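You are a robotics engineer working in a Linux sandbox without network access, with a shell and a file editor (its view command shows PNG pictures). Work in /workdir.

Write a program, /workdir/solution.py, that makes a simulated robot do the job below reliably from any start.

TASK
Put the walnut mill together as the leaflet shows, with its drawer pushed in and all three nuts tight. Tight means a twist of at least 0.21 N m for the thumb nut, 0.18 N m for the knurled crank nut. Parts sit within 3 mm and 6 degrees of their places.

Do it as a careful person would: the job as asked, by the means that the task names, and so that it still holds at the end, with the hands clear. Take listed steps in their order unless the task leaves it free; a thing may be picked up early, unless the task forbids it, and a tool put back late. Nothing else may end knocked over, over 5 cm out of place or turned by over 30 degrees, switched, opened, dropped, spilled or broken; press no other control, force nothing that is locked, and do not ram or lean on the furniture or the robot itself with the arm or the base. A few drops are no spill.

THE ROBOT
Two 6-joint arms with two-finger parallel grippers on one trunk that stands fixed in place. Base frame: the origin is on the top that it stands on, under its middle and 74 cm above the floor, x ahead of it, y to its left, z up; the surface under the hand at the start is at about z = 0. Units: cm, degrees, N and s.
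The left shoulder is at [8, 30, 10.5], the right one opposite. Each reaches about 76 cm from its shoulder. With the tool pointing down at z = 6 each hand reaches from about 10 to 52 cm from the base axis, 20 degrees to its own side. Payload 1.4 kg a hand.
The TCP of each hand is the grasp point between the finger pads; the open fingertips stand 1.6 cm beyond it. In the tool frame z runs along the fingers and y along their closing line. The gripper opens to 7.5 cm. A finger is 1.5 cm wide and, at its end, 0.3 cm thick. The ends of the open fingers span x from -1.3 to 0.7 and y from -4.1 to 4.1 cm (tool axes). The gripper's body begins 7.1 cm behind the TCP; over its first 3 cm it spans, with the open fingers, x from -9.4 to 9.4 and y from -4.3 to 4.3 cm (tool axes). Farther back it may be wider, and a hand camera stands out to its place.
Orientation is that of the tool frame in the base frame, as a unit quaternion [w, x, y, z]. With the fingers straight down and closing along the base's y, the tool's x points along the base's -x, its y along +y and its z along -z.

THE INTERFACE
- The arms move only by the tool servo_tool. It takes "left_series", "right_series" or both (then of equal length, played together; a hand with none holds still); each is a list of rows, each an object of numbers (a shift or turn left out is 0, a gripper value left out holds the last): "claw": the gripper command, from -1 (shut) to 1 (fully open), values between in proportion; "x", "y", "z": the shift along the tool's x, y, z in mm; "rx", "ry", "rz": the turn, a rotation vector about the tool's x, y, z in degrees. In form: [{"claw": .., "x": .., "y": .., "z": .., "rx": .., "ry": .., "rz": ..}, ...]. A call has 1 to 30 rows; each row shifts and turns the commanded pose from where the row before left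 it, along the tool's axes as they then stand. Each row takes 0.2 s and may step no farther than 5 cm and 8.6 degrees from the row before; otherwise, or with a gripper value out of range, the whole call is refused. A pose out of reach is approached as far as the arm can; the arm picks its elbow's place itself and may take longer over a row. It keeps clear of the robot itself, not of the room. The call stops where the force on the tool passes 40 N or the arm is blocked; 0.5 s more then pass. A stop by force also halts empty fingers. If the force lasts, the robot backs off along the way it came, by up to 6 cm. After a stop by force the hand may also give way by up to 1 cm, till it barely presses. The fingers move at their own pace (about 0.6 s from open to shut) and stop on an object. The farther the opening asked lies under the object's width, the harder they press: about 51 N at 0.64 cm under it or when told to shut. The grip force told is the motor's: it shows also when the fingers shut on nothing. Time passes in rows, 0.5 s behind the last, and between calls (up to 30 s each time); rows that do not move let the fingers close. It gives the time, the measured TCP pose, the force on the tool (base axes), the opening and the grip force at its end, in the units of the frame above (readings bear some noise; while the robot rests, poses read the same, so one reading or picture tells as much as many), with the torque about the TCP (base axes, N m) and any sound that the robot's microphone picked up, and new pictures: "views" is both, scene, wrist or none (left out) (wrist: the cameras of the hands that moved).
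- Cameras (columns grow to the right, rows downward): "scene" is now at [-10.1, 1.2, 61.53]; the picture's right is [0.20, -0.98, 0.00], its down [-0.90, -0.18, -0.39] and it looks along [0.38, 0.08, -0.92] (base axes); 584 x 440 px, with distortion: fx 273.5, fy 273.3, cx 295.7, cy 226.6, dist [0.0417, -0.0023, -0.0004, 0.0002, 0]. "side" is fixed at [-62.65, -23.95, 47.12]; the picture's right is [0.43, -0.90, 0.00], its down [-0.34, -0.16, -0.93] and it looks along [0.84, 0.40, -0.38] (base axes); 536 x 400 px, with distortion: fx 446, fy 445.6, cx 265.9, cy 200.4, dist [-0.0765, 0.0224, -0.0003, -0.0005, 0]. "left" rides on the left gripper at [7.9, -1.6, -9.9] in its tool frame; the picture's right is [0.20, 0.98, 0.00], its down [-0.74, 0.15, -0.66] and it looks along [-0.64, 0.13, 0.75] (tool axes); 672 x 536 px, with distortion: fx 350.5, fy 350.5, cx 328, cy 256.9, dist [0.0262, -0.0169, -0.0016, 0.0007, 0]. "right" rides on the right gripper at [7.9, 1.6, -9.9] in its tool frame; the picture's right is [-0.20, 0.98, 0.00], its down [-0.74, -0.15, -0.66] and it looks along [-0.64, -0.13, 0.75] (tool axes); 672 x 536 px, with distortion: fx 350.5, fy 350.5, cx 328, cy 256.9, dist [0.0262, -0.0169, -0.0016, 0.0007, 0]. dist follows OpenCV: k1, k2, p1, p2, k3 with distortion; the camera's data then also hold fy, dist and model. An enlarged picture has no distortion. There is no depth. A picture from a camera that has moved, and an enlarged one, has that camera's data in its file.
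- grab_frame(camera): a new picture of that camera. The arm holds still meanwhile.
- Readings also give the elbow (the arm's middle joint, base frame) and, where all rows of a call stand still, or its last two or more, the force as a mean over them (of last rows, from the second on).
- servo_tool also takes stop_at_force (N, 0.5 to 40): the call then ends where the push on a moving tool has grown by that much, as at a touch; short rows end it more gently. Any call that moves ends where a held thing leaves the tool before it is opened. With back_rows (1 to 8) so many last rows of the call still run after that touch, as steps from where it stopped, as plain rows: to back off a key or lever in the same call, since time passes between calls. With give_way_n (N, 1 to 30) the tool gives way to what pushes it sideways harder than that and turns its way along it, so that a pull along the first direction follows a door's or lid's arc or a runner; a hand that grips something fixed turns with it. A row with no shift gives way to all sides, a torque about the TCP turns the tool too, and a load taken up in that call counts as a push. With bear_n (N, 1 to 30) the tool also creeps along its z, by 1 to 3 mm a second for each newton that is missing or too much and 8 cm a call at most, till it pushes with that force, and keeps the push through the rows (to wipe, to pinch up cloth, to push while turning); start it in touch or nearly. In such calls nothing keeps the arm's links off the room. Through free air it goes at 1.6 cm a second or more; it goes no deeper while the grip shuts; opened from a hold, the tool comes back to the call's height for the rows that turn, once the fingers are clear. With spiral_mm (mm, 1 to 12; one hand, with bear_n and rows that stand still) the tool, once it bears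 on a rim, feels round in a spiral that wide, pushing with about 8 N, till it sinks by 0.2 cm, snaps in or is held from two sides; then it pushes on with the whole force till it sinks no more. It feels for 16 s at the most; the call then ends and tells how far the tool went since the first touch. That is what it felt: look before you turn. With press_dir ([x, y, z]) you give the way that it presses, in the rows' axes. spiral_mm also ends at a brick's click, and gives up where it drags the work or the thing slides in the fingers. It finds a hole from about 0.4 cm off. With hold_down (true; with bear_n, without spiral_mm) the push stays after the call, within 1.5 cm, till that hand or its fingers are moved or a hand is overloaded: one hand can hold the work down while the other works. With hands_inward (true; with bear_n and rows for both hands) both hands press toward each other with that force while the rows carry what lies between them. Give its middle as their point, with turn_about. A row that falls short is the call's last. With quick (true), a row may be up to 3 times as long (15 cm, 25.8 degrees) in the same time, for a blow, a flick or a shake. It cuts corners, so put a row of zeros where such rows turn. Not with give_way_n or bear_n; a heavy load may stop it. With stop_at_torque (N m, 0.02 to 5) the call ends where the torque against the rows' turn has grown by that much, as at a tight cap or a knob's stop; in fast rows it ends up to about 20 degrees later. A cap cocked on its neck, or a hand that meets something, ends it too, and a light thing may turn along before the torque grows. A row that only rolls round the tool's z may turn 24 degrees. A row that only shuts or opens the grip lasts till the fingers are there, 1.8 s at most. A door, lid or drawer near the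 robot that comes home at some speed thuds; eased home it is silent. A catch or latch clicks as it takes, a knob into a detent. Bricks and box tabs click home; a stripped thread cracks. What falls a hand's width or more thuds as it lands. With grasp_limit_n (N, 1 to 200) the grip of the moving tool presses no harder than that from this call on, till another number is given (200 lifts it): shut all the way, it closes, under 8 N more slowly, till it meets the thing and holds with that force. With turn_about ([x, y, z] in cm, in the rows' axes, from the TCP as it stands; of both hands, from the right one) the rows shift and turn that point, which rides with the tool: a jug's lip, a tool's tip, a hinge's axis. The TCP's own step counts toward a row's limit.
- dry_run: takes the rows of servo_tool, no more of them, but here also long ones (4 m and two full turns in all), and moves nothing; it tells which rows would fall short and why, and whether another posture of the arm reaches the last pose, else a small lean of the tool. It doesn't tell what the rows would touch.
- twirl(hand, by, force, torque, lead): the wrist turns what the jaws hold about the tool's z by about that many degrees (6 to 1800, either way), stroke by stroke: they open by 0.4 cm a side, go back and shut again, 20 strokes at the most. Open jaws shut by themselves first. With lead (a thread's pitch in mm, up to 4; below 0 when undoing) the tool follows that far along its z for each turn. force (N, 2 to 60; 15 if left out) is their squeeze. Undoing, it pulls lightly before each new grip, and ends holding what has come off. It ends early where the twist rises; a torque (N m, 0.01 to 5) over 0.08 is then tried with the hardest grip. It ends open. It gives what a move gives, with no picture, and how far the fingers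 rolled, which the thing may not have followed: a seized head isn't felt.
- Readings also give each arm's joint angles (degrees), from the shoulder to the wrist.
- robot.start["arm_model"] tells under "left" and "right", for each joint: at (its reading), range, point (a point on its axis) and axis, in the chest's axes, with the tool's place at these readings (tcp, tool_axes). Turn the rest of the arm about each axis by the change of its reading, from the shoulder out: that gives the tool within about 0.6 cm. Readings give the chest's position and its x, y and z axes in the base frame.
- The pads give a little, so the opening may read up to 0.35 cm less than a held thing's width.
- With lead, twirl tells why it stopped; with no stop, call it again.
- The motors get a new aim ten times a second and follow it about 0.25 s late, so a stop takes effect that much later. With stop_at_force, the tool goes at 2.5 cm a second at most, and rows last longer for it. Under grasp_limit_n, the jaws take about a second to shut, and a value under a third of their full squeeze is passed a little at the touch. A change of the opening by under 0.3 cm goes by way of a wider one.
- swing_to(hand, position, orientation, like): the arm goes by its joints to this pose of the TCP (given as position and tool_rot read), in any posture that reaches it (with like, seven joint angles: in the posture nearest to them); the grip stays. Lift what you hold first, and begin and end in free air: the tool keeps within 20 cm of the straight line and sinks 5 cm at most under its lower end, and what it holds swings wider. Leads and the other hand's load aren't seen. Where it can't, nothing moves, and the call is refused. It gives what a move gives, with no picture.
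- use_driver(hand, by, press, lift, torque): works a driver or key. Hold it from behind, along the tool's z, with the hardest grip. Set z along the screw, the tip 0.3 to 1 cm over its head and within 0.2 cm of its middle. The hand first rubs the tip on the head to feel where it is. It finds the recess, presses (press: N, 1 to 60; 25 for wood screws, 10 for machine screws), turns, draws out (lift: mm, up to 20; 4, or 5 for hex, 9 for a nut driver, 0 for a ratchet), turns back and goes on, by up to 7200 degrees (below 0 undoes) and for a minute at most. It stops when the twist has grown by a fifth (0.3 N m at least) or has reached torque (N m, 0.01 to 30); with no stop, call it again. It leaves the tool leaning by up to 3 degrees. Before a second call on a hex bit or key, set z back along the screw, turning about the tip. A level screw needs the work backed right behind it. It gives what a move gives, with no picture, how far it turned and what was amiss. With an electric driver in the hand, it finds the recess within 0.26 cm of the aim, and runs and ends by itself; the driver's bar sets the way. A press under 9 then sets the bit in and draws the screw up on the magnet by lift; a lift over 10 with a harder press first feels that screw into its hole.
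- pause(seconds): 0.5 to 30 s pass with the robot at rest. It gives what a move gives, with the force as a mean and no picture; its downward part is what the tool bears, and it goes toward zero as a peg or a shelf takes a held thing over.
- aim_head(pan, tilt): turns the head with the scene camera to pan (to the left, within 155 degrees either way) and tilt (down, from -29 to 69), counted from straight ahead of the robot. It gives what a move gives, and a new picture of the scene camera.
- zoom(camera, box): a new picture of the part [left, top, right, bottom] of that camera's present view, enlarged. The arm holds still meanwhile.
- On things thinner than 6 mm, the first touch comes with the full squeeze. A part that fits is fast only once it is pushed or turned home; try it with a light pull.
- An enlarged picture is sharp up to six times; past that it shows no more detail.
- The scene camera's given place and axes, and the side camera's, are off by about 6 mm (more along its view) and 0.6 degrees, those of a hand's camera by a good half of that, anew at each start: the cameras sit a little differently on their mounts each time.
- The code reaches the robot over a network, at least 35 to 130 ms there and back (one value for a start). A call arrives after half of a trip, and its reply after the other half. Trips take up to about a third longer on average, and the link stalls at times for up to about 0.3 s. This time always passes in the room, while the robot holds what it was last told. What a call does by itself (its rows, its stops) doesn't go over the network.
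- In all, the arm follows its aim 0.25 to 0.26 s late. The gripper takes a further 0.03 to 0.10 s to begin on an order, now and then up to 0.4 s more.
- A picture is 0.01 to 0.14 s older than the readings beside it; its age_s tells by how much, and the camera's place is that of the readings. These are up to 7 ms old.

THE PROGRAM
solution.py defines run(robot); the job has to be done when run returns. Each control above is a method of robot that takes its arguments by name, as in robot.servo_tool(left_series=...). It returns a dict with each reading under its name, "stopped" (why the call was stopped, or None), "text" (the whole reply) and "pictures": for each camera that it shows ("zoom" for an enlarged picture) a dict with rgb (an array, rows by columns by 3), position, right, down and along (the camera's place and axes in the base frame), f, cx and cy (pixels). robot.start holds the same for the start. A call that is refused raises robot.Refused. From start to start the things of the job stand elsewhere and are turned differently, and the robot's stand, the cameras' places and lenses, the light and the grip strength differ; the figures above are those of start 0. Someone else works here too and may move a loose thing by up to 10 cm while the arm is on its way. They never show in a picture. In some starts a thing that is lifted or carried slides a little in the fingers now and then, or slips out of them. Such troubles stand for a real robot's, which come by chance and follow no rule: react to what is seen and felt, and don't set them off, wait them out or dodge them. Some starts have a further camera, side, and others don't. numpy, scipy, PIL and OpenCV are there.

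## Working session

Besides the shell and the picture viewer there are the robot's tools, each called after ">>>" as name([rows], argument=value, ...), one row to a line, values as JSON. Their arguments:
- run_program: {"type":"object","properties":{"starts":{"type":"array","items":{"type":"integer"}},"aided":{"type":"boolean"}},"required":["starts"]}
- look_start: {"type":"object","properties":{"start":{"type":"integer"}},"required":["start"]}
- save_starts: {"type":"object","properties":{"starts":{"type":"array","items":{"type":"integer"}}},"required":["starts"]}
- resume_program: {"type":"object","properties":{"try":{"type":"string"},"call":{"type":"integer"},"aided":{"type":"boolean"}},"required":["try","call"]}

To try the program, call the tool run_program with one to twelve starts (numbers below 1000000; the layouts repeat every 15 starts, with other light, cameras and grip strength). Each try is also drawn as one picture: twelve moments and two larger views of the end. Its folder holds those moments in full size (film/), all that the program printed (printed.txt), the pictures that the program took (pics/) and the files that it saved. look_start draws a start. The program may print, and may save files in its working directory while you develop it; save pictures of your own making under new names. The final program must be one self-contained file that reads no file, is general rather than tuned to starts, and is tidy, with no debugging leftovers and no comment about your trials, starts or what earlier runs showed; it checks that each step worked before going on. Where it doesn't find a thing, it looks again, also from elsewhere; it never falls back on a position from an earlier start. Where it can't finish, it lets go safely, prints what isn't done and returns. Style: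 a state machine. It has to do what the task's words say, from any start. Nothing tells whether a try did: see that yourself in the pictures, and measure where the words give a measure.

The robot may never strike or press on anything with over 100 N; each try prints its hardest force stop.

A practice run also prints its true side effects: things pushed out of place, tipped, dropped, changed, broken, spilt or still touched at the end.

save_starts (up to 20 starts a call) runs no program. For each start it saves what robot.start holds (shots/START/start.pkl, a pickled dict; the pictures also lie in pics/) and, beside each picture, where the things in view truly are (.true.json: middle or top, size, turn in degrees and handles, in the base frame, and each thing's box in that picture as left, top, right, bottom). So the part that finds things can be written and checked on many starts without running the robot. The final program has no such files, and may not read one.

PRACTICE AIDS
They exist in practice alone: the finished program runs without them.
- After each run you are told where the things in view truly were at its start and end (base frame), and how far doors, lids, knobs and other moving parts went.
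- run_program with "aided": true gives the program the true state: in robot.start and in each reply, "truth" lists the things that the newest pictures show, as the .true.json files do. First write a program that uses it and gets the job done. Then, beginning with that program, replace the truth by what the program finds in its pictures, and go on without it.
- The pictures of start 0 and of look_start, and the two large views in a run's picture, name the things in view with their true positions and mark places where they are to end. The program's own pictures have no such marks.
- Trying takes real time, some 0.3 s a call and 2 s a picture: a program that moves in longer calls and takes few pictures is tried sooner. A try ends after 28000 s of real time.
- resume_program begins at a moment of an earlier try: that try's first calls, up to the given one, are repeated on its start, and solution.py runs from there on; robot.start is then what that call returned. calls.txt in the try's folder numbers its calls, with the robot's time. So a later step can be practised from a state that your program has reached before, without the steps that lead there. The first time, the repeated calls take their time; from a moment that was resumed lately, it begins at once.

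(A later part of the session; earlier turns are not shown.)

```bash
cd /workdir && cat src/s50_plan.py src/s47_steps.py
```

```text
# ----------------------------------------------------------------------------
# Planning: clearances, ways through the air, and which hand holds a part how.
# ----------------------------------------------------------------------------

GRID_LOW, GRID_CELLS = vec(-30, -85, 0), (131, 171, 50)
GROUND = np.moveaxis(np.indices((*GRID_CELLS[:2], 1)), 0, -1)[:, :, 0] + GRID_LOW
STAND_OFF, PUSH_GAP, KNOB_OPENING = 6.0, 0.7, 4.6
SPARE_OPENINGS = (2.6, 1.5, 0.9)
RELAY_COST = 5.0


def cheapest(plans):
    return min((plan for plan in plans if plan and np.isfinite(plan.cost)), key=lambda plan: plan.cost, default=None)


def strain(side, q):
    """How poor postures are; infinite where the arm folds onto itself or is stretched right out."""
    cost = 2 * np.maximum(1 - joint_room(side, q) / 20, 0) ** 2 + (q[..., 4] / 70) ** 4 + 0.3 * (q[..., 5] / 100) ** 2
    folded = np.linalg.norm(links(side, q)[4][..., :2, 3] - ROOT[side][:2], axis=-1) < 7
    cost += np.maximum(-q[..., 1] / 25 - 1, 0) ** 2 + np.maximum((55 - q[..., 2]) / 13, 0) ** 2
    return np.where(folded | (q[..., 2] < 28), np.inf, cost)


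def way_out(tools):
    """The direction in which open fingers leave what they held: between backward and upward."""
    y, z = tools[..., :3, 1], tools[..., :3, 2]
    way = 0.9 * (UP - y * y[..., 2:]) - z
    return way / np.linalg.norm(way, axis=-1, keepdims=True)


def coming_and_going(tools, opening):
    return [(moved(tools, back * way_out(tools)), opening, 0.2 * back) for back in (0, 1.5, 3.5, STAND_OFF)]


def off_segment(points, a, b):
    a, ray = a[..., None, :], (b - a)[..., None, :]
    share = np.clip(((points - a) * ray).sum(-1, keepdims=True) / (ray ** 2).sum(-1, keepdims=True), 0, 1)
    return np.linalg.norm(points - a - share * ray, axis=-1)


def arm_bulk(side, q, width):
    """Spheres around a whole arm, with a margin."""
    fingers = apply(forward(side, q), [(-2.5, 0, -4.5), (-0.7, 0, -0.3)])
    return Balls(np.vstack([ball_centres(side, q), fingers]),
                 np.r_[ARM_BALLS[side][:, 3] + 1.5, 3.8 + width / 2, 1.6 + width / 2])


class Room:
    """All that an arm must keep clear of."""

    def __init__(self, arms, parts):
        self.arms, self.parts, self.slack = arms, parts, 0.0
        self.rest = {side: vec(0, -35, 100, 55, 0, 0) for side in SIDES}
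        self.failures = {side: np.zeros((0, 6)) for side in SIDES}
        self.set_clutter(np.zeros(GRID_CELLS[:2]))

    def shun(self, arm):
        """Notes that something went wrong in an arm's present posture, so that later plans differ."""
        self.failures[arm.side] = np.vstack([self.failures[arm.side], arm.posture])

    def set_clutter(self, heights):
        grid = np.moveaxis(np.indices(GRID_CELLS, np.float32), 0, -1) + GRID_LOW.astype(np.float32)
        solid = grid[..., 2] < heights[..., None]
        for ball in POLE_BALLS:
            near = tuple(slice(max(int(c) - 7, 0), int(c) + 8) for c in ball[:3] - GRID_LOW)
            solid[near] |= np.linalg.norm(grid[near] - ball[:3], axis=-1) < ball[3]
        self.heights = heights
        self.clutter = np.float32(ndimage.distance_transform_edt(~solid) - ndimage.distance_transform_cdt(solid) - 0.3)

    def choose_rests(self):
        """Finds each arm a high posture in which it is out of the way, and clear of the walls."""
        for side, outward in zip(SIDES, (1, -1)):
            postures = np.array(list(product(outward * np.arange(-40.0, 26, 5), (-35, -20), [100], (45, 60), [0], [0])))
            room = self.clearance(self.arms[side], postures, FULL_OPENING).min(1)
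            self.rest[side] = postures[np.argmax(postures @ (outward, -1, 0, -0.3, 0, 0) + 15 * np.minimum(room, 4))]

    def distance(self, points, ignore=()):
        """From the clutter and the parts that no hand holds."""
        near = ndimage.map_coordinates(self.clutter, (points - GRID_LOW).T, order=1, mode="nearest")
        for part in self.parts:
            if part.found and part not in ignore and not isinstance(part.parent, Hand):
                close = np.flatnonzero(cdist(points, [part.middle])[:, 0] < part.shape.radius + 7)
                near[close] = np.minimum(near[close], part.distance(points[close]))
        return near

    def other_arm(self, arm, resting):
        other = self.arms[SIDES[1 - SIDES.index(arm.side)]]
        return arm_bulk(other.side, self.rest[other.side] if resting else other.posture, other.width)

    def clearance(self, arm, q, opening, ignore=(), load=None, other=None):
        """For many postures, the room left to the fingertips, the rest of the fingers, the arm, and the load."""
        frames = links(arm.side, q)
        tools = frames[-1]
        spread = np.multiply.outer(np.broadcast_to(opening, len(q)) / 2, FINGER_BALLS[:, 4])
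        fingers = apply(tools, FINGER_BALLS[:, :3]) + spread[..., None] * tools[:, None, :3, 1]
        balls = ARM_BALLS[arm.side][5:]
        load = np.zeros((0, 3)) if load is None else load
        points = np.concatenate([fingers, ball_centres(arm.side, q)[:, 5:], apply(tools, load)], 1)
        radii = np.r_[FINGER_BALLS[:, 3], balls[:, 3] + 0.5, np.zeros(len(load))]
        group = np.r_[FINGER_BALLS[:, 2] < 0, np.full(len(balls), 2), np.full(len(load), 3)]
        flat = points.reshape(-1, 3)
        other = other or self.other_arm(arm, resting=True)
        near = np.minimum(self.distance(flat, ignore), other.distance(flat)).reshape(len(q), -1)
        shoulder, elbow = frames[1][:, :3, 3], frames[2][:, :3, 3]
        own = np.minimum(off_segment(points, shoulder * (1, 1, 0), shoulder) - 6.5, off_segment(points, shoulder, elbow) - 4.5)
        own[:, len(FINGER_BALLS) + np.flatnonzero(balls[:, 4] < 4)] = np.inf
        near = np.minimum(np.minimum(near, own), points[..., 2]) - radii
        return np.stack([near[:, group == k].min(1, initial=9.0) for k in range(4)], 1)

    def with_least_slack(self, plan):
        """What a planning function gives with the usual margins or, failing that, with narrower ones."""
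        for self.slack in (0.0, 0.4):
            result = plan()
            if result:
                break
        self.slack = 0.0
        return result

    def cost(self, arm, stages, cost=0.0, ignore=(), other=None):
        """How poor each of many sequences is; a stage is (tool poses, openings, room wanted)."""
        count, slack = len(stages[0][0]), self.slack
        cost = cost + np.zeros(count)
        postures, worst = np.zeros((len(stages), count, 6)), np.zeros((2, count))
        alive = np.flatnonzero(np.isfinite(cost))
        for q, (tools, _, wanted) in zip(postures, stages):
            q[alive] = solve(arm.side, tools[alive])
            alive = alive[joint_room(arm.side, q[alive]) > 5 - 10 * slack - 5 * min(np.max(wanted), 1)]
        for q in postures:
            shunned = 2.5 * np.exp(-(cdist(q[alive], self.failures[arm.side]) / 35) ** 2).sum(1)
            worst[0, alive] = np.maximum(worst[0, alive], strain(arm.side, q[alive]) + shunned)
        for q, (_, opening, wanted) in zip(postures, stages):
            alive = alive[np.isfinite(worst[:, alive]).all(0)]
            for some in np.array_split(alive, 1 + len(alive) // 200) if len(alive) else ():
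                room = self.clearance(arm, q[some], np.broadcast_to(opening, count)[some], ignore, other=other) - wanted
                lack = np.maximum(-room.min(1), 0)
                crowding = np.exp(-np.maximum(room[:, :3], 0) / (0.3, 0.5, 1.2)) @ (1.0, 2.0, 2.5) + 6 * lack
                crowding[lack > slack + 0.8 * np.max(wanted)] = np.inf
                worst[1, some] = np.maximum(worst[1, some], crowding)
        total = np.full(count, np.inf)
        total[alive] = (cost + worst.sum(0))[alive]
        return total

    def viewpoint(self, arm, point, radius, rise=(10, 35), unlike=None, screens=()):
        """A pose from which the hand's camera sees a ball around a point, at an angle to another line of sight."""
        count = 2500
        azimuth, distance = RANDOM.uniform(0, 360, count), RANDOM.uniform(22, 60, count)
        sight = shift(*point) @ rot_z(azimuth) @ rot_x(90 + RANDOM.uniform(*rise, count))
        sight = moved(sight, -distance[:, None] * sight[:, :3, 2])
        aside = rot_z(RANDOM.uniform(-100, 100, count)) @ rot_y(RANDOM.uniform(-22, 22, count)) @ rot_x(-20)
        tools = sight @ aside @ inverse(arm.camera.local)
        cost = 0.03 * distance + 0.01 * np.linalg.norm(solve(arm.side, tools) - arm.posture, axis=1)
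        if unlike is not None:
            cost += 6 * (sight[:, :2, 2] @ unit(unlike[:2])) ** 4
        other = self.other_arm(arm, resting=False)
        cost = self.cost(arm, [(tools, FULL_OPENING, 5.0)], cost, other=other)
        best = [k for k in np.argsort(cost)[:80] if np.isfinite(cost[k])]
        targets = point + RANDOM.normal(size=(40, 3)) * radius / 2.5
        for k in best:
            hidden = other.blocks(targets, sight[k, :3, 3])
            for body in screens:
                back = inverse(body.world)
                hidden |= body.shape.blocks(apply(back, targets), apply(back, sight[k, :3, 3]))
            cost[k] += 10 * hidden.mean()
        return tools[min(best, key=cost.__getitem__)] if best else None

    def route(self, arm, goal):
        """Postures from where the arm is to a goal posture, as clear as can be had; None if there are none."""
        load = apply(arm.held.local, arm.held.shape.skin) if arm.held else None
        other, start = self.other_arm(arm, resting=False), arm.posture
        weights = vec(0.6, 0.6, 0.5, 0.3, 0.25, 0.12)

        def room_at(q):
            return self.clearance(arm, q, arm.width, load=load, other=other).min(1)

        def leg_cost(a, b):
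            length = norm((b - a) * weights)
            room = room_at(np.linspace(a, b, 3 + int(length / 1.2)))
            return length * (1 + 25 * np.mean(np.maximum(1 - room / 3.5, 0) ** 2)) + 1e-6 if room.min() > least else np.inf

        least = min(0.8, room_at(np.array([start, goal])).min() - 0.15)
        for count in (40, 120, 300):
            via = start + (goal - start) * np.clip(RANDOM.uniform(-0.3, 1.3, (count, 1)), 0, 1)
            via[:, 1:4] += (vec(-15, 85, 60) - via[:, 1:4]) * RANDOM.uniform(0, 1, (count, 1))
            via += RANDOM.normal(size=via.shape) * math.sqrt(count)
            via = np.clip(via, JOINT_LOW[arm.side] + 7, JOINT_HIGH[arm.side] - 7)
            via = via[(room_at(via) > 1.5) & (strain(arm.side, via) < 3)]
            nodes = np.vstack([start, goal, via])
            costs = cdist(nodes * weights, nodes * weights) + 1e-6
            known = np.zeros(costs.shape, bool)
            for _ in range(4 * count):
                lengths, next_node = dijkstra(np.where(known, costs, 2.0 * costs) + 2, indices=1, return_predecessors=True)
                if not np.isfinite(lengths[0]):
                    break
                path = [0]
                while path[-1] != 1:
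                    path.append(next_node[path[-1]])
                new = [(a, b) for a, b in zip(path, path[1:]) if not known[a, b]]
                if not new:
                    return nodes[path]
                for a, b in new:
                    costs[a, b] = costs[b, a] = leg_cost(nodes[a], nodes[b])
                    known[a, b] = known[b, a] = True
        return None


class Holds:
    """For each grasp, the best way for one arm to have it on a part that is at one of some places.

    The part must be free to make the given moves from there, and the open hand to come and go at the first of them.
    """

    def __init__(self, room, arm, grasps, places, moves, ignore, wanted=True):
        tools, widths = grasps[:2]
        at = (places[:, None] @ tools).reshape(-1, 4, 4)
        width = np.tile(widths, len(places))
        allowed = np.where(np.tile(np.broadcast_to(wanted, len(tools)), len(places)), 0.0, np.inf)
        carried = room.cost(arm, [(move @ at, width, 0.0) for move in moves[1:]], allowed, ignore)
        costs = []
        for k, spare in enumerate(SPARE_OPENINGS):
            opening = np.minimum(width + spare, FULL_OPENING)
            costs.append(room.cost(arm, coming_and_going(moves[0] @ at, opening), 0.5 * carried + 0.5 * k ** 2, ignore))
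        costs = np.reshape(costs, (-1, len(tools)))
        best = costs.argmin(0)
        self.cost, self.place = costs.min(0), places[best % len(places)]
        self.tool = self.place @ tools
        self.width = widths
        self.opening = np.minimum(widths + np.take(SPARE_OPENINGS, best // len(places)), FULL_OPENING)


class Carry:
    """One arm takes a part and brings it to its seat, or to a spot on the table where it can be taken better."""

    def __init__(self, arm, part, pick, drop, grasp, cost, moves, sway):
        self.arm, self.part, self.cost, self.moves, self.sway = arm, part, cost, moves, sway
        self.grip = inverse(part.world) @ pick.tool[grasp]
        self.width, self.opening = pick.width[grasp], pick.opening[grasp]
        self.goal, self.release = drop.tool[grasp] @ inverse(self.grip), drop.opening[grasp]
        self.tools, self.planned = np.array([pick.tool[grasp], drop.tool[grasp]]), True

    @property
    def final(self):
        return self.sway is not None

    def renew(self, room, goals):
        """Chooses among goals for the part as it now sits in the hand. Tells whether one can be reached."""
        self.grip = inverse(self.part.local)
        grasps, places = (self.grip[None], vec(self.width)), self.part.kind.alike(goals)
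        drop = room.with_least_slack(lambda: cheapest([Holds(room, self.arm, grasps, places, self.moves, ())]))
        if drop:
            self.goal, self.release = drop.place[0], drop.opening[0]
        return drop is not None

    def tool_for(self, place):
        """Where the tool must be for the held part to be at a place; a round part's turn is left as planned."""
        spin = yaw_of(self.grip @ self.part.local) if self.part.kind.round else 0.0
        return place @ rot_z(spin) @ inverse(self.part.local)


LIFT = [shift(z=z) for z in (0.0, 2.0, 5.0)]


def free_spots(room, part, keep_clear=()):
    """Poses of a part on the open table between the arms, the roomiest first."""
    xy = np.array([(x, y, 0.5) for x in range(14, 50, 2) for y in range(-30, 31, 2)], float)
    space = room.distance(xy, [part])
    for other in room.parts:
        if other.found and other is not part:
            space = np.minimum(space, cdist(xy[:, :2], apply(other.world, other.shape.skin)[:, :2]).min(1))
    if len(keep_clear):
        space = np.minimum(space, cdist(xy[:, :2], keep_clear[:, :2]).min(1) - 3)
    reach = np.max([np.linalg.norm(xy[:, :2] - ROOT[side][:2], axis=1) for side in SIDES], 0)
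    merit = np.minimum(space - part.shape.radius, 6) - 0.2 * np.maximum(reach - 42, 0) - 0.02 * abs(xy[:, 0] - 26)
    merit[space < 0.6 * part.shape.radius + 1.5] = -np.inf
    spots = []
    while len(spots) < 6 and np.isfinite(merit.max()):
        spots.append(xy[merit.argmax()])
        merit[np.linalg.norm(xy - spots[-1], axis=1) < 9] = -np.inf
    return spots


def lying_poses(room, part, spot, rests):
    """The ways in which a part fits on a spot."""
    poses = (place for rest in rests for place in moved(part.kind.lying(rest, 30), spot * (1, 1, 0)))
    return [place for place in poses if room.distance(apply(place, part.shape.skin), [part]).min() > 1.5]


def plan_carry(room, part, seats=(), ways_in=(), lift=LIFT, keep_clear=()):
    """The first carry of the best plan that brings a part to one of some seats, or just away if there are none.

    A way in is a sway with the moves that it leads to.
    """
    kind, arms = part.kind, list(room.arms.values())
    poorness = kind.grasps[2]

    def holds_at(places, free_to, wanted=(True, True)):
        return [Holds(room, arm, kind.grasps, kind.alike(places), free_to, [part], some) for arm, some in zip(arms, wanted)]

    def consider(drops, onward, sway=None, moves=LIFT):
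        total = to_take + [holds.cost for holds in drops] + onward
        k, grasp = np.unravel_index(total.argmin(), total.shape)
        if np.isfinite(total[k, grasp]):
            plans.append(Carry(arms[k], part, picks[k], drops[k], grasp, total[k, grasp], moves, sway))

    picks, plans = holds_at([part.world], lift), []
    to_take = np.array([holds.cost for holds in picks]) + poorness
    if not np.isfinite(to_take.min()):
        return None
    to_seat, floor = np.full(to_take.shape, np.inf), to_take.min()
    for sway, moves in ways_in:
        drops = holds_at(seats, moves)
        costs = np.array([holds.cost for holds in drops])
        consider(drops, costs + poorness + 0.6 * norm(sway), sway, moves)
        if plans and cheapest(plans).cost < 7:
            return cheapest(plans)
        to_seat = np.minimum(to_seat, 2 * costs + poorness + 0.6 * norm(sway))
        floor = to_take.min() + RELAY_COST + (to_seat + poorness).min()
    if not np.isfinite(floor):
        return None
    usual = part.lies_as_usual
    wanted = (to_take < to_take.min() + 2) | (to_seat < to_seat.min() + 3) | (not usual)
    stops = []
    for spot in free_spots(room, part, keep_clear):
        if plans and cheapest(plans).cost < floor + 3:
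            break
        stops += [holds_at([place], LIFT[::2], wanted)
                  for place in lying_poses(room, part, spot, kind.rests[:1] if usual else kind.rests)]
        ease = np.array([[holds.cost for holds in stop] for stop in stops]).reshape(-1, *to_take.shape)
        in_hand, onward = to_seat, np.zeros(len(stops))
        for _ in range(3 if seats else 0):
            onward = RELAY_COST + (ease + poorness + in_hand).min((1, 2))
            in_hand = np.minimum(to_seat, (ease + onward[:, None, None]).min(0, initial=np.inf))
        for stop, rest_cost in zip(stops, onward):
            consider(stop, rest_cost, False)
    return cheapest(plans)


ATTITUDES = np.array([tool_pose((0, 0, 0), azimuth, lean) @ rot_z(roll)
                      for azimuth in range(0, 360, 15) for lean in range(0, 91, 10) for roll in range(-90, 91, 30)
                      if lean or not roll])
LEVEL_ATTITUDES = ATTITUDES[abs(ATTITUDES[:, 2, 1]) < 0.01]


class Push:
    """How shut fingertips best push a part, at a point of it, through a straight stroke."""

    def __init__(self, room, part, point, stroke):
        self.cost, way = np.inf, unit(stroke)
        tools = ATTITUDES[ATTITUDES[:, :3, 2] @ way > -0.2] @ shift(0.12, 0, -1.4)
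        fingers = apply(tools, FINGER_BALLS[:, :3])
        ahead = (fingers @ way - np.clip(np.linalg.norm(np.cross(fingers, way), axis=2) - 1, 0, 9)).max(1)
        tools = moved(tools, point - np.outer(ahead + PUSH_GAP, way))
        for arm in room.arms.values():
            costs = room.cost(arm, coming_and_going(tools, 0.0), 2 * ahead)
            for share, stages in ((0.5, 1), (1.0, 4)):
                with part.imagined(moved(part.world, share * stroke)):
                    costs = room.cost(arm, coming_and_going(moved(tools, share * stroke), 0.0)[:stages], 0.6 * costs)
            if costs.min() < self.cost:
                first = tools[costs.argmin()]
                self.cost, self.arm, self.tools = costs.min(), arm, np.array([first, moved(first, stroke)])


class Strokes:
    """The widest sweep in which one arm can turn a nut on an upright thread: from the first azimuth down to the last."""

    PAD_HEIGHT, STEP = 1.2, 7.5

    def __init__(self, room, arm, nut, seat, other=None):
        self.arm, self.opening = arm, nut.kind.pinches[0][1] + 1.6
        self.cost, self.counterhold = np.inf, None
        azimuths = bearing(seat - ROOT[arm.side]) + self.STEP * np.arange(-13, 14)
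        leans = np.arange(18, 61, 6)
        tools = np.array([self.tool(seat, azimuth, lean) for lean in leans for azimuth in azimuths])
        stages = [(moved(tools, UP * rise), self.opening, (-0.15, 0, 0, 0)) for rise in (0, 0.8)]
        costs = room.cost(arm, stages, ignore=[nut], other=other).reshape(len(leans), -1)
        entries = room.cost(arm, coming_and_going(tools, self.opening)[1:], ignore=[nut], other=other).reshape(costs.shape)
        for lean, cost, entry in zip(leans, costs, entries):
            for low, high in zip(*np.triu_indices(len(azimuths), 4)):
                some = slice(low, high + 1)
                total = cost[some].max() + 0.3 * entry[some].min() + 60 / min(high - low, 17) + (lean / 45) ** 4
                if total < self.cost:
                    self.cost, self.lean, self.first, self.last = total, lean, azimuths[high], azimuths[low]
                    self.entry = azimuths[some][entry[some].argmin()]
                    self.tools = np.array([self.tool(seat, self.first), self.tool(seat, self.last)])

    def tool(self, nut_place, azimuth, lean=None):
        return tool_pose(nut_place + UP * self.PAD_HEIGHT, azimuth, lean or self.lean) @ shift(*-PAD)

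    def arc(self, nut_place, start, end, step=7.8):
        return [self.tool(nut_place, a) for a in np.linspace(start, end, 2 + int(abs(end - start) / step))[1:]]

    @property
    def azimuth(self):
        middle = (self.first + self.last) / 2
        return middle + wrap(bearing(self.arm.hand.world[:3, 1]) - 90 - middle)


def plan_counterhold(room, crank, nut, seat):
    """The best strokes for one hand on the crank's nut while the other holds the crank's knob."""
    tools = moved(LEVEL_ATTITUDES @ shift(*-PAD), apply(crank.world, CRANK_KNOB))
    plans = []
    for holder, turner in (room.arms.values(), reversed(room.arms.values())):
        costs = room.cost(holder, coming_and_going(tools, KNOB_OPENING), 0.5 * abs(tools[:, :3, 1] @ crank.world[:3, 0]))
        away = tools[:, :3, 2] @ (unit(seat - ROOT[turner.side]) + crank.world[:3, 0] - 2 * UP)
        for k in {(costs + weight * away).argmin() for weight in (0.5, 1.5, 4.0)}:
            if np.isfinite(costs[k]):
                strokes = Strokes(room, turner, nut, seat, arm_bulk(holder.side, solve(holder.side, tools[k]), 2.5))
                strokes.cost, strokes.counterhold = strokes.cost + costs[k], tools[k]
                plans.append(strokes)
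    return cheapest(plans)


# ----------------------------------------------------------------------------
# The leaflet's steps.
# ----------------------------------------------------------------------------


# Where a close fit begins: its distance from the seat, its play, the part that guides it, and the free way before it.
Gate = namedtuple("Gate", "start play guide lead", defaults=("base", 0.35))

# Tilts, for each cm of height, that ease an arm's reach over the mill.
SWAYS = [np.zeros(3)] + [2.7 * heading(angle) for angle in range(0, 360, 90)]


class Step:
    """A part goes to a seat on a holder, through some gates.

    mouth: how much of the fit a picture should show.
    way: from where it comes, in the mill's axes.
    short: how far from the seat the hand lets go; it is pushed or screwed from there.
    twist: what makes a nut tight.
    wiggle: how far it is turned to and fro where it does not go in.
    """

    def __init__(self, name, holder, seat, mouth, *gates, way=UP, short=0.0, twist=0.0, wiggle=1.5):
        self.name, self.holder, self.seat, self.mouth, self.gates = name, holder, seat, mouth, gates
        self.way, self.short, self.twist, self.wiggle = way, short, twist, wiggle
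        self.hover, self.within = gates[0].start + 1.3, 0.12 if short else 0.4

    def offset(self, mill, distance, sway):
        """The move from the seat to a point of the way, tilted by a sway before the narrow gates.

        A level way runs just above its floor, and begins higher still.
        """
        free = np.clip(distance - max(gate.start for gate in self.gates if gate.play <= 0.2), 0, 4.5)
        rise = (1 - self.way[2]) * (0.27 if distance <= self.hover else 2.8)
        tilt = turned_about(turn(mill[:3, :3] @ sway * free), apply(mill, self.seat[:3, 3]))
        return moved(tilt, mill[:3, :3] @ self.way * distance + UP * rise)

    def moves(self, mill, sway):
        """The moves that the part must be free to make from its seat."""
        distances = np.linspace(self.short, self.hover, 3 + int((self.hover - self.short) / 5))
        return [self.offset(mill, distance, sway) for distance in (*distances, self.hover + 1.2)]

    def holds(self, off, most):
        """Whether a pose, seen from the seat, is straight and on the way no farther out than so much."""
        out = off[:3, 3] @ self.way
        aside = norm(off[:3, 3] - out * self.way)
        return -0.3 < out < most and aside < 0.35 + 0.08 * self.short and tilt_of(off) < 6 + 20 * self.twist


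STEPS = (
    Step("drawer", "base", shift(0, -2.23, 1.52), 9.0, Gate(10.45, 0.2), way=vec(0, -1, 0), short=6.5),
    Step("burr ring", "base", shift(z=9.8), 4.5, Gate(0.8, 0.08), wiggle=3.0),
    Step("spindle", "base", shift(z=6.6), 8.0, Gate(5.2, 1.0), Gate(2.0, 0.15, "burr ring"), Gate(1.2, 0.06)),
    Step("hopper", "base", shift(z=10.6), 6.0, Gate(10.9, 0.6), Gate(1.2, 0.08, "burr ring")),
    Step("bridge", "base", shift(z=16.0), 7.0, Gate(5.5, 0.5, "spindle"), Gate(3.9, 0.25, "spindle"),
         Gate(3.25, 0.3, "spindle"), Gate(2.9, 0.08, lead=0.1), Gate(0.68, 0.06)),
    Step("bushing", "base", shift(z=16.0), 3.0, Gate(5.5, 0.25, "spindle"), Gate(3.9, 0.1, "spindle"),
         Gate(3.2, 0.08, "spindle"), Gate(1.0, 0.08, "bridge")),
    *[Step("thumb nut", "base", shift(x, 0, 17.0), 2.8, Gate(1.8, 0.08), short=0.75, twist=0.21) for x in POSTS],
    Step("crank", "spindle", shift(z=12.6), 6.0, Gate(2.3, 0.13, "spindle"), Gate(0.7, 0.05, "spindle"), wiggle=7.0),
    Step("crank nut", "spindle", shift(z=13.4), 2.8, Gate(1.5, 0.08, "spindle"), short=0.75, twist=0.18))
```

```bash
cd /workdir && cat src/s40_arm.py src/s45_kinds.py; cat hooks.py; cat tr.sh
```

```text
# ----------------------------------------------------------------------------
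# The robot: its cameras, and its arms with their rough shapes.
# ----------------------------------------------------------------------------

FULL_OPENING = 7.5
JOINT_STIFFNESS = vec(140, 140, 140, 17.5, 17.5, 17.5)  # N cm for each degree
PAD = vec(-0.25, 0, 1.05)
# A finger's sections: z, its x at the straight and the sloping edge, its y at the inner and the outer face.
FINGER_SECTIONS = np.array([(-6.3, 0.43, -7.5, 0.43, 2.97), (-0.96, 0.46, -3.09, 0.07, 0.75), (1.6, 0.46, -0.7, 0, 0.28)])


def finger_shape(sign):
    rims = [[(x0, sign * y0, z), (x1, sign * y0, z), (x1, sign * y1, z), (x0, sign * y1, z)]
            for z, x0, x1, y0, y1 in FINGER_SECTIONS]
    return Shape(Prism(*rims[:2]), Prism(*rims[1:]), vague=[box(9, 9, (-9, -4.6)), box((-9, -4.5), 9, 9)])


def finger_balls():
    """Points on both shut fingers, each with the room it should keep: x, y, z, radius, side."""
    out = []
    for z, count in ((1.6, 3), (0.9, 3), (0.1, 4), (-0.96, 4), (-2.1, 5), (-3.4, 5), (-4.8, 5), (-6.3, 5)):
        x0, x1, y0, y1 = (np.interp(z, FINGER_SECTIONS[:, 0], column) for column in FINGER_SECTIONS.T[1:])
        out += [(x, sign * y, z, 0.09 * (1.6 - z) + 0.09 * max(-1 - z, 0), sign)
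                for x in np.linspace(x0, x1, count) for y in (y0, y1) for sign in (1, -1)]
    return np.array(out)


def ball_rows(*rows):
    """Spheres in rows of (link, first centre, last centre, radius, count): x, y, z, radius, link."""
    return np.array([(*centre, radius, link) for link, first, last, radius, count in rows
                     for centre in np.linspace(first, last, count)])


def arm_balls(side):
    lens = vec(8.6, -1.7 if side == "left" else 1.7, -10.8)
    return ball_rows(
        (0, (0, 0, -7.5), (1.5, 0, 0.5), 4.9, 3), (1, (0, 0, 5), (0, 0, 18), 3.9, 5),
        (1, (0, 0, 22), (0, 0, 26.4), 5.2, 2), (2, (0.5, 0, 5), (5, 0, 5.5), 5.4, 2), (2, (10, 0, 6), (19, 0, 6), 3.3, 4),
        (3, (0, 0, 0), (0, 0, 0), 4.6, 1), (3, (3, 0, -3.5), (6.5, 0, -7.4), 3.7, 3), (4, (0, 0, 0), (3, 0, 0), 3.5, 2),
        (5, (0, 0, -2), (0, 0, -6), 3.4, 3),
        *[(6, (x, -4.2, -8.2), (x, 4.2, -8.2), 1.6, 5) for x in (-8.3, -5.6, -2.9, -0.2)],
        (6, (-0.5, 0, -11), lens - (2.5, 0, 0), 1.2, 4), (6, lens, lens, 2.2, 1))


FINGERS = {sign: finger_shape(sign) for sign in (1, -1)}
FINGER_BALLS = finger_balls()
ARM_BALLS = {side: arm_balls(side) for side in SIDES}
POLE_BALLS = ball_rows((0, (0, 0, 1), (0, 0, 4), 5.6, 2), (0, (0, 0, 8.5), (0, 0, 8.5), 4.2, 1),
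                       (0, (0, 0, 11), (-17, 0, 53), 2.3, 17))
MOUNTS = Shape(*[box(3.8, 10.2, (0, 0.5), at=shift(*root[:2])) for root in ROOT.values()],
               *[rod(4.0, 0, 14, at=shift(*root[:2])) for root in ROOT.values()])


def ball_centres(side, q):
    """The arm's spheres in one or many postures."""
    balls = ARM_BALLS[side]
    return np.concatenate([apply(frame, balls[balls[:, 4] == k, :3]) for k, frame in enumerate(links(side, q))], -2)


def camera_pose(shot):
    u, _, v = np.linalg.svd(np.array([shot["right"], shot["down"], shot["along"]], float).T)
    return pose(u @ v, shot["position"])


class Camera(Frame):
    def __init__(self, robot, name, mount, local):
        super().__init__(mount, local)
        self.robot, self.name = robot, name
        self.view = self.develop(robot.start["pictures"][name])

    def develop(self, shot):
        rgb, centre = np.asarray(shot["rgb"]), (shot["cx"], shot["cy"])
        if "dist" not in shot:
            return Picture(rgb, shot["f"], centre, self)
        lens, ideal = (np.array([[shot["f"], 0, centre[0]], [0, f, centre[1]], [0, 0, 1]]) for f in (shot["fy"], shot["f"]))
        rgb, filled = (cv2.undistort(image, lens, np.array(shot["dist"], float), None, ideal)
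                       for image in (rgb, np.full(rgb.shape[:2], 255, np.uint8)))
        picture = Picture(rgb, shot["f"], centre, self)
        picture.masked = cv2.dilate((filled < 255).astype(np.uint8), np.ones((9, 9), np.uint8))
        return picture

    def whole(self):
        return self.develop(self.robot.grab_frame(camera=self.name)["pictures"][self.name])

    def enlarged(self, low, high):
        part = [int(v) for v in (*np.maximum(low, 0), *np.minimum(high, self.view.size))]
        return self.develop(self.robot.zoom(camera=self.name, box=part)["pictures"]["zoom"])

    def panorama(self):
        """The whole view at three times its size, pieced together from enlarged pictures."""
        whole = self.whole()
        out = Picture(cv2.resize(whole.rgb, None, fx=3, fy=3), 3 * whole.focal, 3 * whole.centre + 1, self)
        out.masked = cv2.resize(whole.masked, None, fx=3, fy=3)
        for cell in np.array(list(product(range(3), repeat=2))):
            tile = self.enlarged(whole.size * cell / 3 - 3, whole.size * (cell + 1) / 3 + 3)
            scale = out.focal / tile.focal
            warp = np.c_[scale * np.eye(2), out.centre - scale * tile.centre]
            rgb = cv2.warpAffine(tile.rgb, warp, out.size, flags=cv2.INTER_CUBIC, borderMode=cv2.BORDER_REPLICATE)
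            inside = cv2.warpAffine(1 - tile.masked, warp, out.size, flags=cv2.INTER_NEAREST) > 0
            gain = np.median((out.rgb[inside] + 1.0) / (rgb[inside] + 1.0), 0)
            out.rgb[inside], out.masked[inside] = np.minimum(rgb[inside] * gain, 255), 0
        return out

    def close_up(self, point, radius):
        """An enlarged picture of a ball around a point, or the whole view if that is as good."""
        pixel, depth = self.view.project(point)
        size = self.view.size
        half = size * max(radius * self.view.focal / depth / size[1], 1 / 12)
        if half[0] > 0.42 * size[0]:
            return self.whole()
        middle = np.clip(pixel, half, size - half)
        return self.enlarged(middle - half, middle + half)


class Arm:
    """One arm. Its poses are true ones, but for told, the motors' last order, and aim, the reading that it should give."""

    def __init__(self, robot, side, base):
        self.robot, self.side = robot, side
        self.aim = self.told = read_tool(robot.start, side)
        self.hand = Hand(side, base, self.aim)
        self.camera = Camera(robot, side, self.hand, inverse(self.aim) @ camera_pose(robot.start["pictures"][side]))
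        self.camera.loosen((0.2, 0.2, 0.4), 0.25)
        self.fingers = {sign: Body(shape, self.hand) for sign, shape in FINGERS.items()}
        self.bulk = Body(None, base)
        self.held = None
        self.note(robot.start)

    def note(self, reply):
        self.reply = reply
        self.hand.read(read_tool(reply, self.side))
        self.width = reply[self.side + "_gripper_width"]
        for sign, finger in self.fingers.items():
            finger.local = shift(y=sign * self.width / 2)
        self.bulk.shape = Balls(ball_centres(self.side, self.posture), ARM_BALLS[self.side][:, 3])

    @property
    def posture(self):
        return solve(self.side, self.hand.world)

    @property
    def pad(self):
        return apply(self.hand.world, PAD)

    @property
    def lag(self):
        """How far the pads stay off their aim; contact shows in it, as the joints are soft."""
        return apply(self.hand.reading, PAD) - apply(self.aim, PAD)

    @property
    def twist(self):
        """The torque against a clockwise turn about the vertical, with the joints' friction in it."""
        return self.reply[self.side + "_torque"][2]

    def order_for(self, aim):
        order = pose(aim @ inverse(self.aim) @ self.told, (aim + self.told - self.aim)[:3, 3])
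        q = solve(self.side, order)
        return order if joint_room(self.side, q) > 0 else forward(self.side, np.clip(q, JOINT_LOW[self.side], JOINT_HIGH[self.side]))

    def pushing(self, tool, point, force):
        """The pose to aim for so that the soft joints, held at a tool pose, put a force on a point."""
        q = solve(self.side, tool)
        wrench = np.r_[np.degrees(force), np.cross(point - tool[:3, 3], force)]
        return forward(self.side, q + wrench @ jacobian(self.side, q) / JOINT_STIFFNESS)

    def send(self, aims, openings=(), **options):
        """Plays one row for each aim, with the opening of the same number. Tells whether it went through."""
        for first in range(0, len(aims), 30):
            some = aims[first:first + 30]
            orders = [self.told, *map(self.order_for, some)]
            rows = [row_between(a, b) for a, b in zip(orders, orders[1:])]
            for row, opening in zip(rows, openings[first:]):
                if opening is not None:
                    row["claw"] = float(np.clip(2 * opening / FULL_OPENING - 1, -1, 1))
            self.note(self.robot.servo_tool(**{self.side + "_series": rows}, **options))
            if self.reply["stopped"] or "short" in self.reply["text"]:
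                self.aim = self.told = self.hand.reading
                return False
            self.aim, self.told = some[-1], orders[-1]
        return True

    def aims_along(self, poses, step=4.0):
        aims = [self.aim]
        for goal in map(self.hand.reading_for, poses):
            start = aims[-1]
            distance, angle = gap(start, goal)
            count = max(1, math.ceil(max(distance / step, angle / 8.0)))
            aims += [blend(start, goal, (k + 1) / count) for k in range(count)]
        return aims[1:]

    def press(self, *poses, step=0.25, **options):
        """Moves through poses where the hand or its load may touch something."""
        return self.send(self.aims_along(poses, step), **options)

    def move(self, *poses, step=1.5, **options):
        """Moves through poses in free air and eases out. Tells whether it arrived."""
        aims = self.aims_along(poses, step)
        before = aims[-2] if len(aims) > 1 else self.aim
        if gap(before, aims[-1])[0] > 0.4:
            aims[-1:-1] = [blend(before, aims[-1], share) for share in (0.6, 0.9)]
        arrived, most = self.send(aims, **options), 1.9 if self.held else 1.0
        if arrived and norm(self.lag) > 0.6 * most:
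            self.send([self.aim] * 3)
        if not arrived or norm(self.lag) > most:
            return False
        self.aim = self.hand.reading
        return True

    def relax(self, opening=None):
        """Stops pushing, then sets the fingers."""
        self.send([blend(self.aim, self.hand.reading, share) for share in (1 / 3, 2 / 3, 1, 1)], [None] * 3 + [opening])

    def open(self, opening):
        self.send([self.aim], [opening])

    def shut(self, force=200):
        self.send([self.aim] * 2, [0.0], grasp_limit_n=force)


# ----------------------------------------------------------------------------
# How each part can lie and be held.
# ----------------------------------------------------------------------------

ROUND = np.arange(0, 360, 10)
LEANS = np.arange(-180, 180, 5)


class Kind:
    """A kind of part.

    turns: the turns about its axis that make no difference to a hand.
    pinches: where the pads may hold it: (pose with y along the closing line, width, how poor a hold it is).
    tips: how it can lie on the table, as turns from upright; the usual way comes first.
    marks: the shape by which an almost round part shows its turn, and after how many degrees that repeats.
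    """

    def __init__(self, name, shape, colours, turns, pinches, tips, marks=None):
        self.name, self.shape, self.pinches, self.marks = name, shape, pinches, marks
        self.colours, self.round = colours.split(), turns is ROUND
        self.turns = rot_z(np.array(turns, float))
        self.rests = [moved(tip, -UP * apply(tip, shape.corners)[:, 2].min()) for tip in tips]

    def lying(self, rest, step):
        """One way of lying at all the turns that differ, with the middle over the origin."""
        period = 360 / len(self.turns) if abs(rest[2, 2]) > 0.99 else 360
        return rot_z(np.arange(0, period, step)) @ moved(rest, apply(rest, self.shape.middle) * (-1, -1, 0))

    def alike(self, places):
        return (np.array(places)[:, None] @ self.turns).reshape(-1, 4, 4)

    @cached_property
    def grasps(self):
        """The tool's poses on the part, with their widths and costs."""
        found = []
        for pinch, width, cost in self.pinches:
            tools = pinch @ rot_y(-LEANS) @ DOWN @ shift(*-PAD)
            fingers = FINGER_BALLS[:, :3] + np.outer(FINGER_BALLS[:, 4], (0, width / 2 + 0.3, 0))
            palm = ARM_BALLS["left"][ARM_BALLS["left"][:, 4] == 6]
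            room = self.shape.distance(apply(tools, palm[:, :3]).reshape(-1, 3)).reshape(len(tools), -1) - palm[:, 3]
            clear = ~self.shape.contains(apply(tools, fingers)).any(1) & (room.min(1) > 0.8)
            found += [(tool, width, cost) for tool in tools[clear]]
        return [np.array(column) for column in zip(*found)]


def both_ways(*pinches):
    return [(at @ rot_z(angle), width, cost) for at, width, cost in pinches for angle in (0, 180)]


def across(width, *heights):
    """Pinches across a round part; the first height is the best."""
    return [(shift(z=z), width, 0.3 * k) for k, z in enumerate(heights)]


UPRIGHT, UPSIDE_DOWN, ON_EDGE = np.eye(4), rot_y(180), rot_y(90)
DRAWER_KNOB, CRANK_KNOB = vec(0, -6.65, 2.4), vec(8.25, 0, 3.0)
KINDS = {kind.name: kind for kind in (
    Kind("base", BASE, "green mahogany", [0], [], [UPRIGHT]),
    Kind("leaflet", LEAFLET, "paper", [0], [], [UPRIGHT]),
    Kind("drawer", DRAWER, "pine mahogany", [0],
         both_ways(*[(shift(x, -4.03, 3.3), 1.15, 0.1 * abs(x)) for x in (-1.5, 0, 1.5)],
                   *[(flat_pose(x, -0.8, 90, 2.8), 0.35, 0.4) for x in (-4.22, 4.22)], (flat_pose(0, -6.2, 90, 2.4), 1.8, 4.0)),
         [UPRIGHT, UPSIDE_DOWN @ rot_x(3), ON_EDGE @ rot_z(-4.4), rot_y(-90) @ rot_z(4.4), rot_x(-90)]),
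    Kind("block", BLOCK, "pine", [0, 90, 180, 270], [], [UPRIGHT]),
    Kind("bridge", BRIDGE, "green", [0, 180], [(shift(x, 0, 0.95), 3.0, 0.15 * abs(x)) for x in (-4.2, -2.5, 0, 2.5, 4.2)],
         [UPRIGHT, rot_x(90)]),
    Kind("crank", CRANK, "green pine", [0],
         both_ways(*[(flat_pose(0, 0, angle, 0.92), 2.6, abs(angle) / 60) for angle in (-24, -12, 0, 12, 24)],
                   *[(shift(x, 0, 0.9), 1.64, 0.1 * x) for x in (2.8, 4.8)],
                   *[(shift(*CRANK_KNOB) @ rot_z(angle), 2.52, 1.5) for angle in range(0, 180, 12)]),
         [UPRIGHT, rot_y(158.5), rot_x(90), rot_x(-90)]),
    Kind("hopper", HOPPER, "cream", ROUND,
         [(shift(0, y, 4.95), 0.3, 0.0) for y in (-4.15, 4.15)] + [(shift(z=0.5), 6.6, 2.0)],
         [UPRIGHT, UPSIDE_DOWN, rot_y(76.6)]),
    Kind("spindle", SPINDLE, "steel", ROUND, across(1.2, 9.0, 10.2, 11.4, 7.8, 12.1, 6.8), [rot_y(96.5)],
         (Shape(SPINDLE.solids[1]), 90)),
    Kind("burr ring", RING, "steel", [0, 180],
         [(flat_pose(0, 0, angle, 1.8), 5.2, 0.0) for angle in range(0, 180, 15)]
         + [(rot_z(angle) @ shift(0, y, 1.8), 0.75, 0.7) for angle in range(0, 180, 15) for y in (-2.22, 2.22)]
         + [(shift(z=0.6) @ rot_z(90), 5.2, 1.0)],
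         [UPRIGHT, UPSIDE_DOWN, ON_EDGE], (Shape(*RING.solids[1:], vague=[rod(2.65, -1, 3)]), 180)),
    Kind("bushing", BUSHING, "brass", ROUND, across(2.6, 1.98, 1.2), [UPRIGHT, UPSIDE_DOWN, ON_EDGE]),
    Kind("thumb nut", THUMB_NUT, "black", ROUND, across(2.96, 1.1, 0.4), [UPRIGHT, UPSIDE_DOWN, ON_EDGE]),
    Kind("crank nut", CRANK_NUT, "steel", ROUND, across(2.54, 1.1, 0.4), [UPRIGHT, UPSIDE_DOWN, ON_EDGE]))}


class Part(Body):
    def __init__(self, kind, base):
        super().__init__(kind.shape, base)
        self.kind = kind
        self.found = False

    @property
    def lies_as_usual(self):
        return len(self.kind.rests) == 1 or angle_between(self.world[2, :3], self.kind.rests[0][2, :3]) < 30

# ---- development hooks ----
import pickle,sys,os,traceback,types,re,time
exec(open('/workdir/truth.py').read())
np.set_printoptions(precision=2,suppress=True,linewidth=200)
G=globals()
STATIC={**{n:v for n,v in G.items() if isinstance(v,(Shape,Kind))},**{'K'+n:k for n,k in KINDS.items()},**{'F%d'%n:k for n,k in FINGERS.items()},**{'S%d'%n:k for n,k in enumerate(STEPS)}}
class Pk(pickle.Pickler):
    def persistent_id(s,o):
        if isinstance(o,Log): return ('robot',)
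        if isinstance(o,type) and G.get(o.__name__) is o and o.__module__==Log.__module__: return ('class',o.__name__)
        if isinstance(o,(Shape,Kind,Step)):
            for n,v in STATIC.items():
                if v is o: return ('static',n)
        if isinstance(o,np.ndarray) and o.size>200000: return ('big',)
def dump(o,f):
    with open(f,'wb') as h: Pk(h).dump(o)
def undump(f,robot=None):
    class U(pickle.Unpickler):
        def persistent_load(s,p): return robot if p[0]=='robot' else G[p[1]] if p[0]=='class' else STATIC[p[1]] if p[0]=='static' else None
    return U(open(f,'rb')).load()
def _gs(s):
    d={k:v for k,v in s.__dict__.items() if k in('focal','centre','camera','size')}
    if getattr(s,'keep',0): d['png']=cv2.imencode('.png',np.dstack([s.rgb,s.masked]),[cv2.IMWRITE_PNG_COMPRESSION,1])[1].tobytes()
    return d
def _ss(s,d):
    s.__dict__.update(d)
    if 'png' in d: a=cv2.imdecode(np.frombuffer(d['png'],np.uint8),-1); s.rgb=a[...,:3].copy(); s.masked=a[...,3].copy()
    else: s.masked=np.zeros(s.size[::-1],np.uint8)
Picture.__getstate__=_gs; Picture.__setstate__=_ss
class Log:
    n=0; f=None
    def __init__(s,robot): s.r=robot; s.start=robot.start; s.Refused=robot.Refused; s.truth=robot.start.get('truth'); s.L=[]
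    def __getattr__(s,n):
        f=getattr(s.r,n)
        def g(**k):
            Log.n+=1; r=f(**k)
            if r.get('truth'): s.truth=r['truth']
            s.L.append((Log.n,n,k,{a:b for a,b in r.items() if a!='pictures'}))
            for l in r.get('text','').split('\n'):
                if not l.startswith(('left_','right_','clock','chest','head','left joints','right joints','taken','stops so far')) and 'of its own' not in l: say('  !!',l[:300])
            return r
        return g
def say(*a):
    if Log.f: _print(Log.n,*a,file=Log.f,flush=True)
    else: _print(*a)
def wrapm(cls,name,after):
    f=getattr(cls,name)
    def g(s,*a,**k): r=f(s,*a,**k); after(s,r,*a,**k); return r
    setattr(cls,name,g)
def _sent(s,r,aims,*a,**k):
    who='<'.join(f.name for f in traceback.extract_stack()[::-1] if f.name not in('g','_sent','send'))
    o=''
    if s.held: 
        d=inverse(JOB.goal.world)@s.held.world; o=f'off {s.held.place-JOB.goal.place} rot {JOB.goal.world[:3,:3]@rotvec_of(d)}'
    say(' ','<'.join(who.split('<')[:2]),s.side[0],len(aims),'pad',s.pad,'lag',s.lag,'w',s.width,'F',np.array(s.reply[s.side+'_ft_force']),'Tz',s.reply[s.side+'_torque'][2],o)
def drawfit(P,sights,w=480):
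    k=w/P.size[0]; im=cv2.resize((255*(P.rgb[:,:,::-1]/255)**.7).astype(np.uint8),None,fx=k,fy=k,interpolation=cv2.INTER_AREA)
    for s in sights:
        if s.picture is not P: continue
        px=(P.project(apply(s.body.world,s.points))[0]+.5)*k-.5
        for (u,v),m in zip(np.clip(px,-9,9000),s.matched): cv2.circle(im,(int(u*8),int(v*8)),5,(0,255,0) if m else (0,0,255),-1,cv2.LINE_AA,3)
    return cv2.resize(im,(w,int(w*.78)))
def nameof(b): return b.kind.name if hasattr(b,'kind') else 'f'
def hook_match():
    m=Worker.match; last={}
    wrapm(Fit,'search',lambda s,r,*a: last.update(F=s,n=last.get('n',0)+1)); wrapm(Fit,'accept',lambda s,r,*a: last.update(F=s))
    def g(s,pictures,needed,*a,**k):
        tag=f'{Log.n:04d}'
        if not os.path.exists(f'look/{tag}.pkl'):
            for P in pictures: P.keep=1
            dump((s,pictures,needed,a,k),f'look/{tag}.pkl')
            for P in pictures: P.keep=0
        b=needed[-1] if needed else s.mill; w0=b.world; l0=b.local.copy(); arm=next((x for x in s.arms.values() if x.camera is pictures[-1].camera),s.arms['left']); h0=arm.pad
        last['n']=0; r=m(s,pictures,needed,*a,**k); F=last['F']
        cv2.imwrite(f'look/{tag}.jpg',np.hstack([drawfit(P,F.sights) for P in pictures]))
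        T=[t for t in (s.robot.truth or []) if TN.get(t['name'])==nameof(b)]; o=''
        if T: t=min(T,key=lambda t:norm(t['centre']-b.middle)); o=f"true-est {t['centre']-b.middle} tilt {t['tilt']}/{tilt_of(b.world):.1f}"
        say('  LOOK',r,last['n'],' '.join(f'{nameof(x)[:7]}={F.support(x):.2f}' for x in dict.fromkeys([b]+[q.body for q in F.sights]) if x is b or x is s.mill),'/'.join(f'{F.support(b,P):.1f}' for P in pictures),'dhand',arm.pad-h0,'dlocal',twist_of(inverse(l0)@b.local),o)
        return r
    Worker.match=g
def layout(): return json.load(open('/workdir/keep/truths.json'))[int(os.getcwd().split('start')[-1])%15]
def hook_find():
    R=[]; wrapm(Search,'rate',lambda s,r,g,*m: R.append((r,m)))
    f=Search.find
    def g(s,top):
        R.clear(); r=f(s,top); p=s.part; C=[(x,m) for x,m in R if m]
        e=lambda m:min([norm(t['centre']-m) for t in layout() if TN.get(t['name'],t['name'])==p.kind.name],default=-1)
        B=[max([x for x,m in C if m[0] is P],key=lambda x:x.merit) for P in dict.fromkeys(m[0] for x,m in C)]
        say('  FIND',p.kind.name,r,f'pre {max([x.merit for x,m in R if not m],default=0):.2f}',[f'{x.merit:.2f}/{x.fit.support():.2f} e{e(x.middle):.1f} T{tilt_of(x.pose):.0f}' for x in B],p.middle if r else '')
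        if r: P=C[-1][1][0]; cv2.imwrite(f'look/{Log.n:04d}_f.jpg',drawfit(P,B[-1].fit.sights))
        return r
    Search.find=g; k=Worker.seek
    def seek(s,P):
        tag=f'look/{Log.n:04d}_seek'; P.keep=1; dump((s,P),tag+'.pkl'); P.keep=0; r=k(s,P)
        S=[Sight(P,p,s.occluders) for p in s.parts if p.found]; cv2.imwrite(tag+'.jpg',drawfit(P,S,1000)); return r
    Worker.seek=seek
    def charted(s,r):
        P=s.scene.last; H=s.room.heights; a=cv2.remap(P.rgb[...,::-1],P.project(GROUND)[0].astype(np.float32),None,cv2.INTER_LINEAR); a=np.uint8(255*(a/255)**.6)
        m=(H>0)&s.top; a[H>99]//=3; a[m]=np.c_[0*H[m],255-H[m]*9,255+0*H[m]]; say('  CHART',s.room.rest['left'][[0,3]],s.room.rest['right'][[0,3]])
        cv2.imwrite(f'look/{Log.n:04d}_chart.png',cv2.resize(a[::-1,::-1],None,fx=3,fy=3,interpolation=0))
    wrapm(Camera,'whole',lambda s,r: setattr(s,'last',r)); wrapm(Worker,'chart',charted)
def truth_survey(s):
    T=json.load(open('/workdir/keep/truths.json')); t0=[t for t in s.robot.start['truth'] if 'base' in t['name']][0]
    T=min(T,key=lambda L:sum(norm(np.subtract(t['centre'],t0['centre']))+abs(t['yaw']-t0['yaw']) for t in L if 'base' in t['name']))
    if s.mill.found:
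        for a in s.arms.values(): s.park(a)
        s.scene.whole(); N=[t for t in s.robot.truth if t['name'] in TN and (t['centre'][2]<5 or 'base' in t['name'])]; say('TRUTH',[(t['name'],t['centre'],t['yaw'],t['tilt']) for t in s.robot.truth if t['name'] in TN]); used=[]
        for t in N:
            c=[p for p in s.parts if p.kind.name==TN[t['name']] and p.parent is s.table and p not in used]
            if c: p=min(c,key=lambda p:norm(p.middle-t['centre'])); used.append(p); p.put(s.table,truth_pose(t)).loosen_flat(.15,1); p.found=True
        return s.choose
    for t in T:
        if t['name'] in TN:
            p=next(p for p in s.parts if p.kind.name==TN[t['name']] and not p.found); p.put(s.table,truth_pose(t)).loosen_flat(.15,1); p.found=True
            if p.kind.name=='spindle': p.loosen(.1,1)
    s.room.set_clutter(truth_heights(T)); s.room.rest={'left':vec(20,-35,100,55,0,0),'right':vec(-20,-35,100,55,0,0)}
    for a in s.arms.values(): s.park(a)
    s.match([s.scene.whole(),s.scene.close_up(s.mill.middle,16)],[s.mill])
    return s.choose
import json
_print=print
def print(*a,**k):
    _print(*a,**k)
    if Log.f and not k: say('PRINT',*a)
def run(robot):
    global JOB
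    R=Log(robot); Log.f=open('trace.txt','w'); os.makedirs('look',exist_ok=True); os.makedirs('ck',exist_ok=True); t0=time.time()
    cv2.setNumThreads(1); CFG.update(CFG.get('by',{}).get(int(os.getcwd().split('start')[-1]),{}))
    wrapm(Arm,'send',_sent); hook_match(); hook_find()
    if CFG.get('truth'): Job.survey=truth_survey; truth_survey.__name__='survey'
    if CFG.get('resume'):
        f=CFG['resume']; JOB,name=undump(f,R); Log.n=int(re.findall(r'ck/(\d+)',f)[0]); JOB.room.set_clutter(JOB.room.heights)
    else: JOB,name=Job(R),'prepare'; JOB.done=CFG.get('first',0)
    def enter(s,state):
        name=state.__name__; dump((s,name),f'ck/{Log.n:04d}_{name}.pkl'); c=s.plan
        say('STATE',name,STEPS[min(s.done,len(STEPS)-1)].name,f't={time.time()-t0:.0f} cpu={time.process_time():.0f}',f'{c.part.kind.name} {c.arm.side} cost {c.cost:.1f} final {c.final} w {c.width} pad {apply(c.grip,PAD)} q {solve(c.arm.side,c.part.world@c.grip).round()} -> {solve(c.arm.side,c.goal@c.grip).round()}' if name=='fetch' else '')
        if name=='choose':
            while s.done in CFG.get('skip',()): s.done+=1
        if CFG.get('until') and eval(CFG['until']): raise KeyboardInterrupt
    try:
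        if CFG.get('exp'): G[CFG['exp']](JOB,R)
        else:
            e=Job.enter; Job.enter=lambda s,state:(enter(s,state),e(s,state))[1]; JOB.work(getattr(JOB,name))
    except KeyboardInterrupt: print('until',JOB.done,round(time.time()-t0))
    except Exception: say(traceback.format_exc()); print(traceback.format_exc()[-400:])
    finally: dump((JOB,'choose'),f'ck/{Log.n:04d}_end.pkl'); pickle.dump(R.L,open('log.pkl','wb'))
#!/bin/bash
# tr.sh run start pattern [from] [to]
awk -v a=${4:-0} -v b=${5:-99999} '($1+0>=a && $1+0<=b)' /workdir/runs/$(printf %03d $((10#$1)))_start$2/trace.txt | grep -E "${3:-.}" | sed -E 's/ +/ /g; s/\[ /[/g; s/ \]/]/g; s/([ [-])0\./\1./g' | cut -c1-${W:-200}
```

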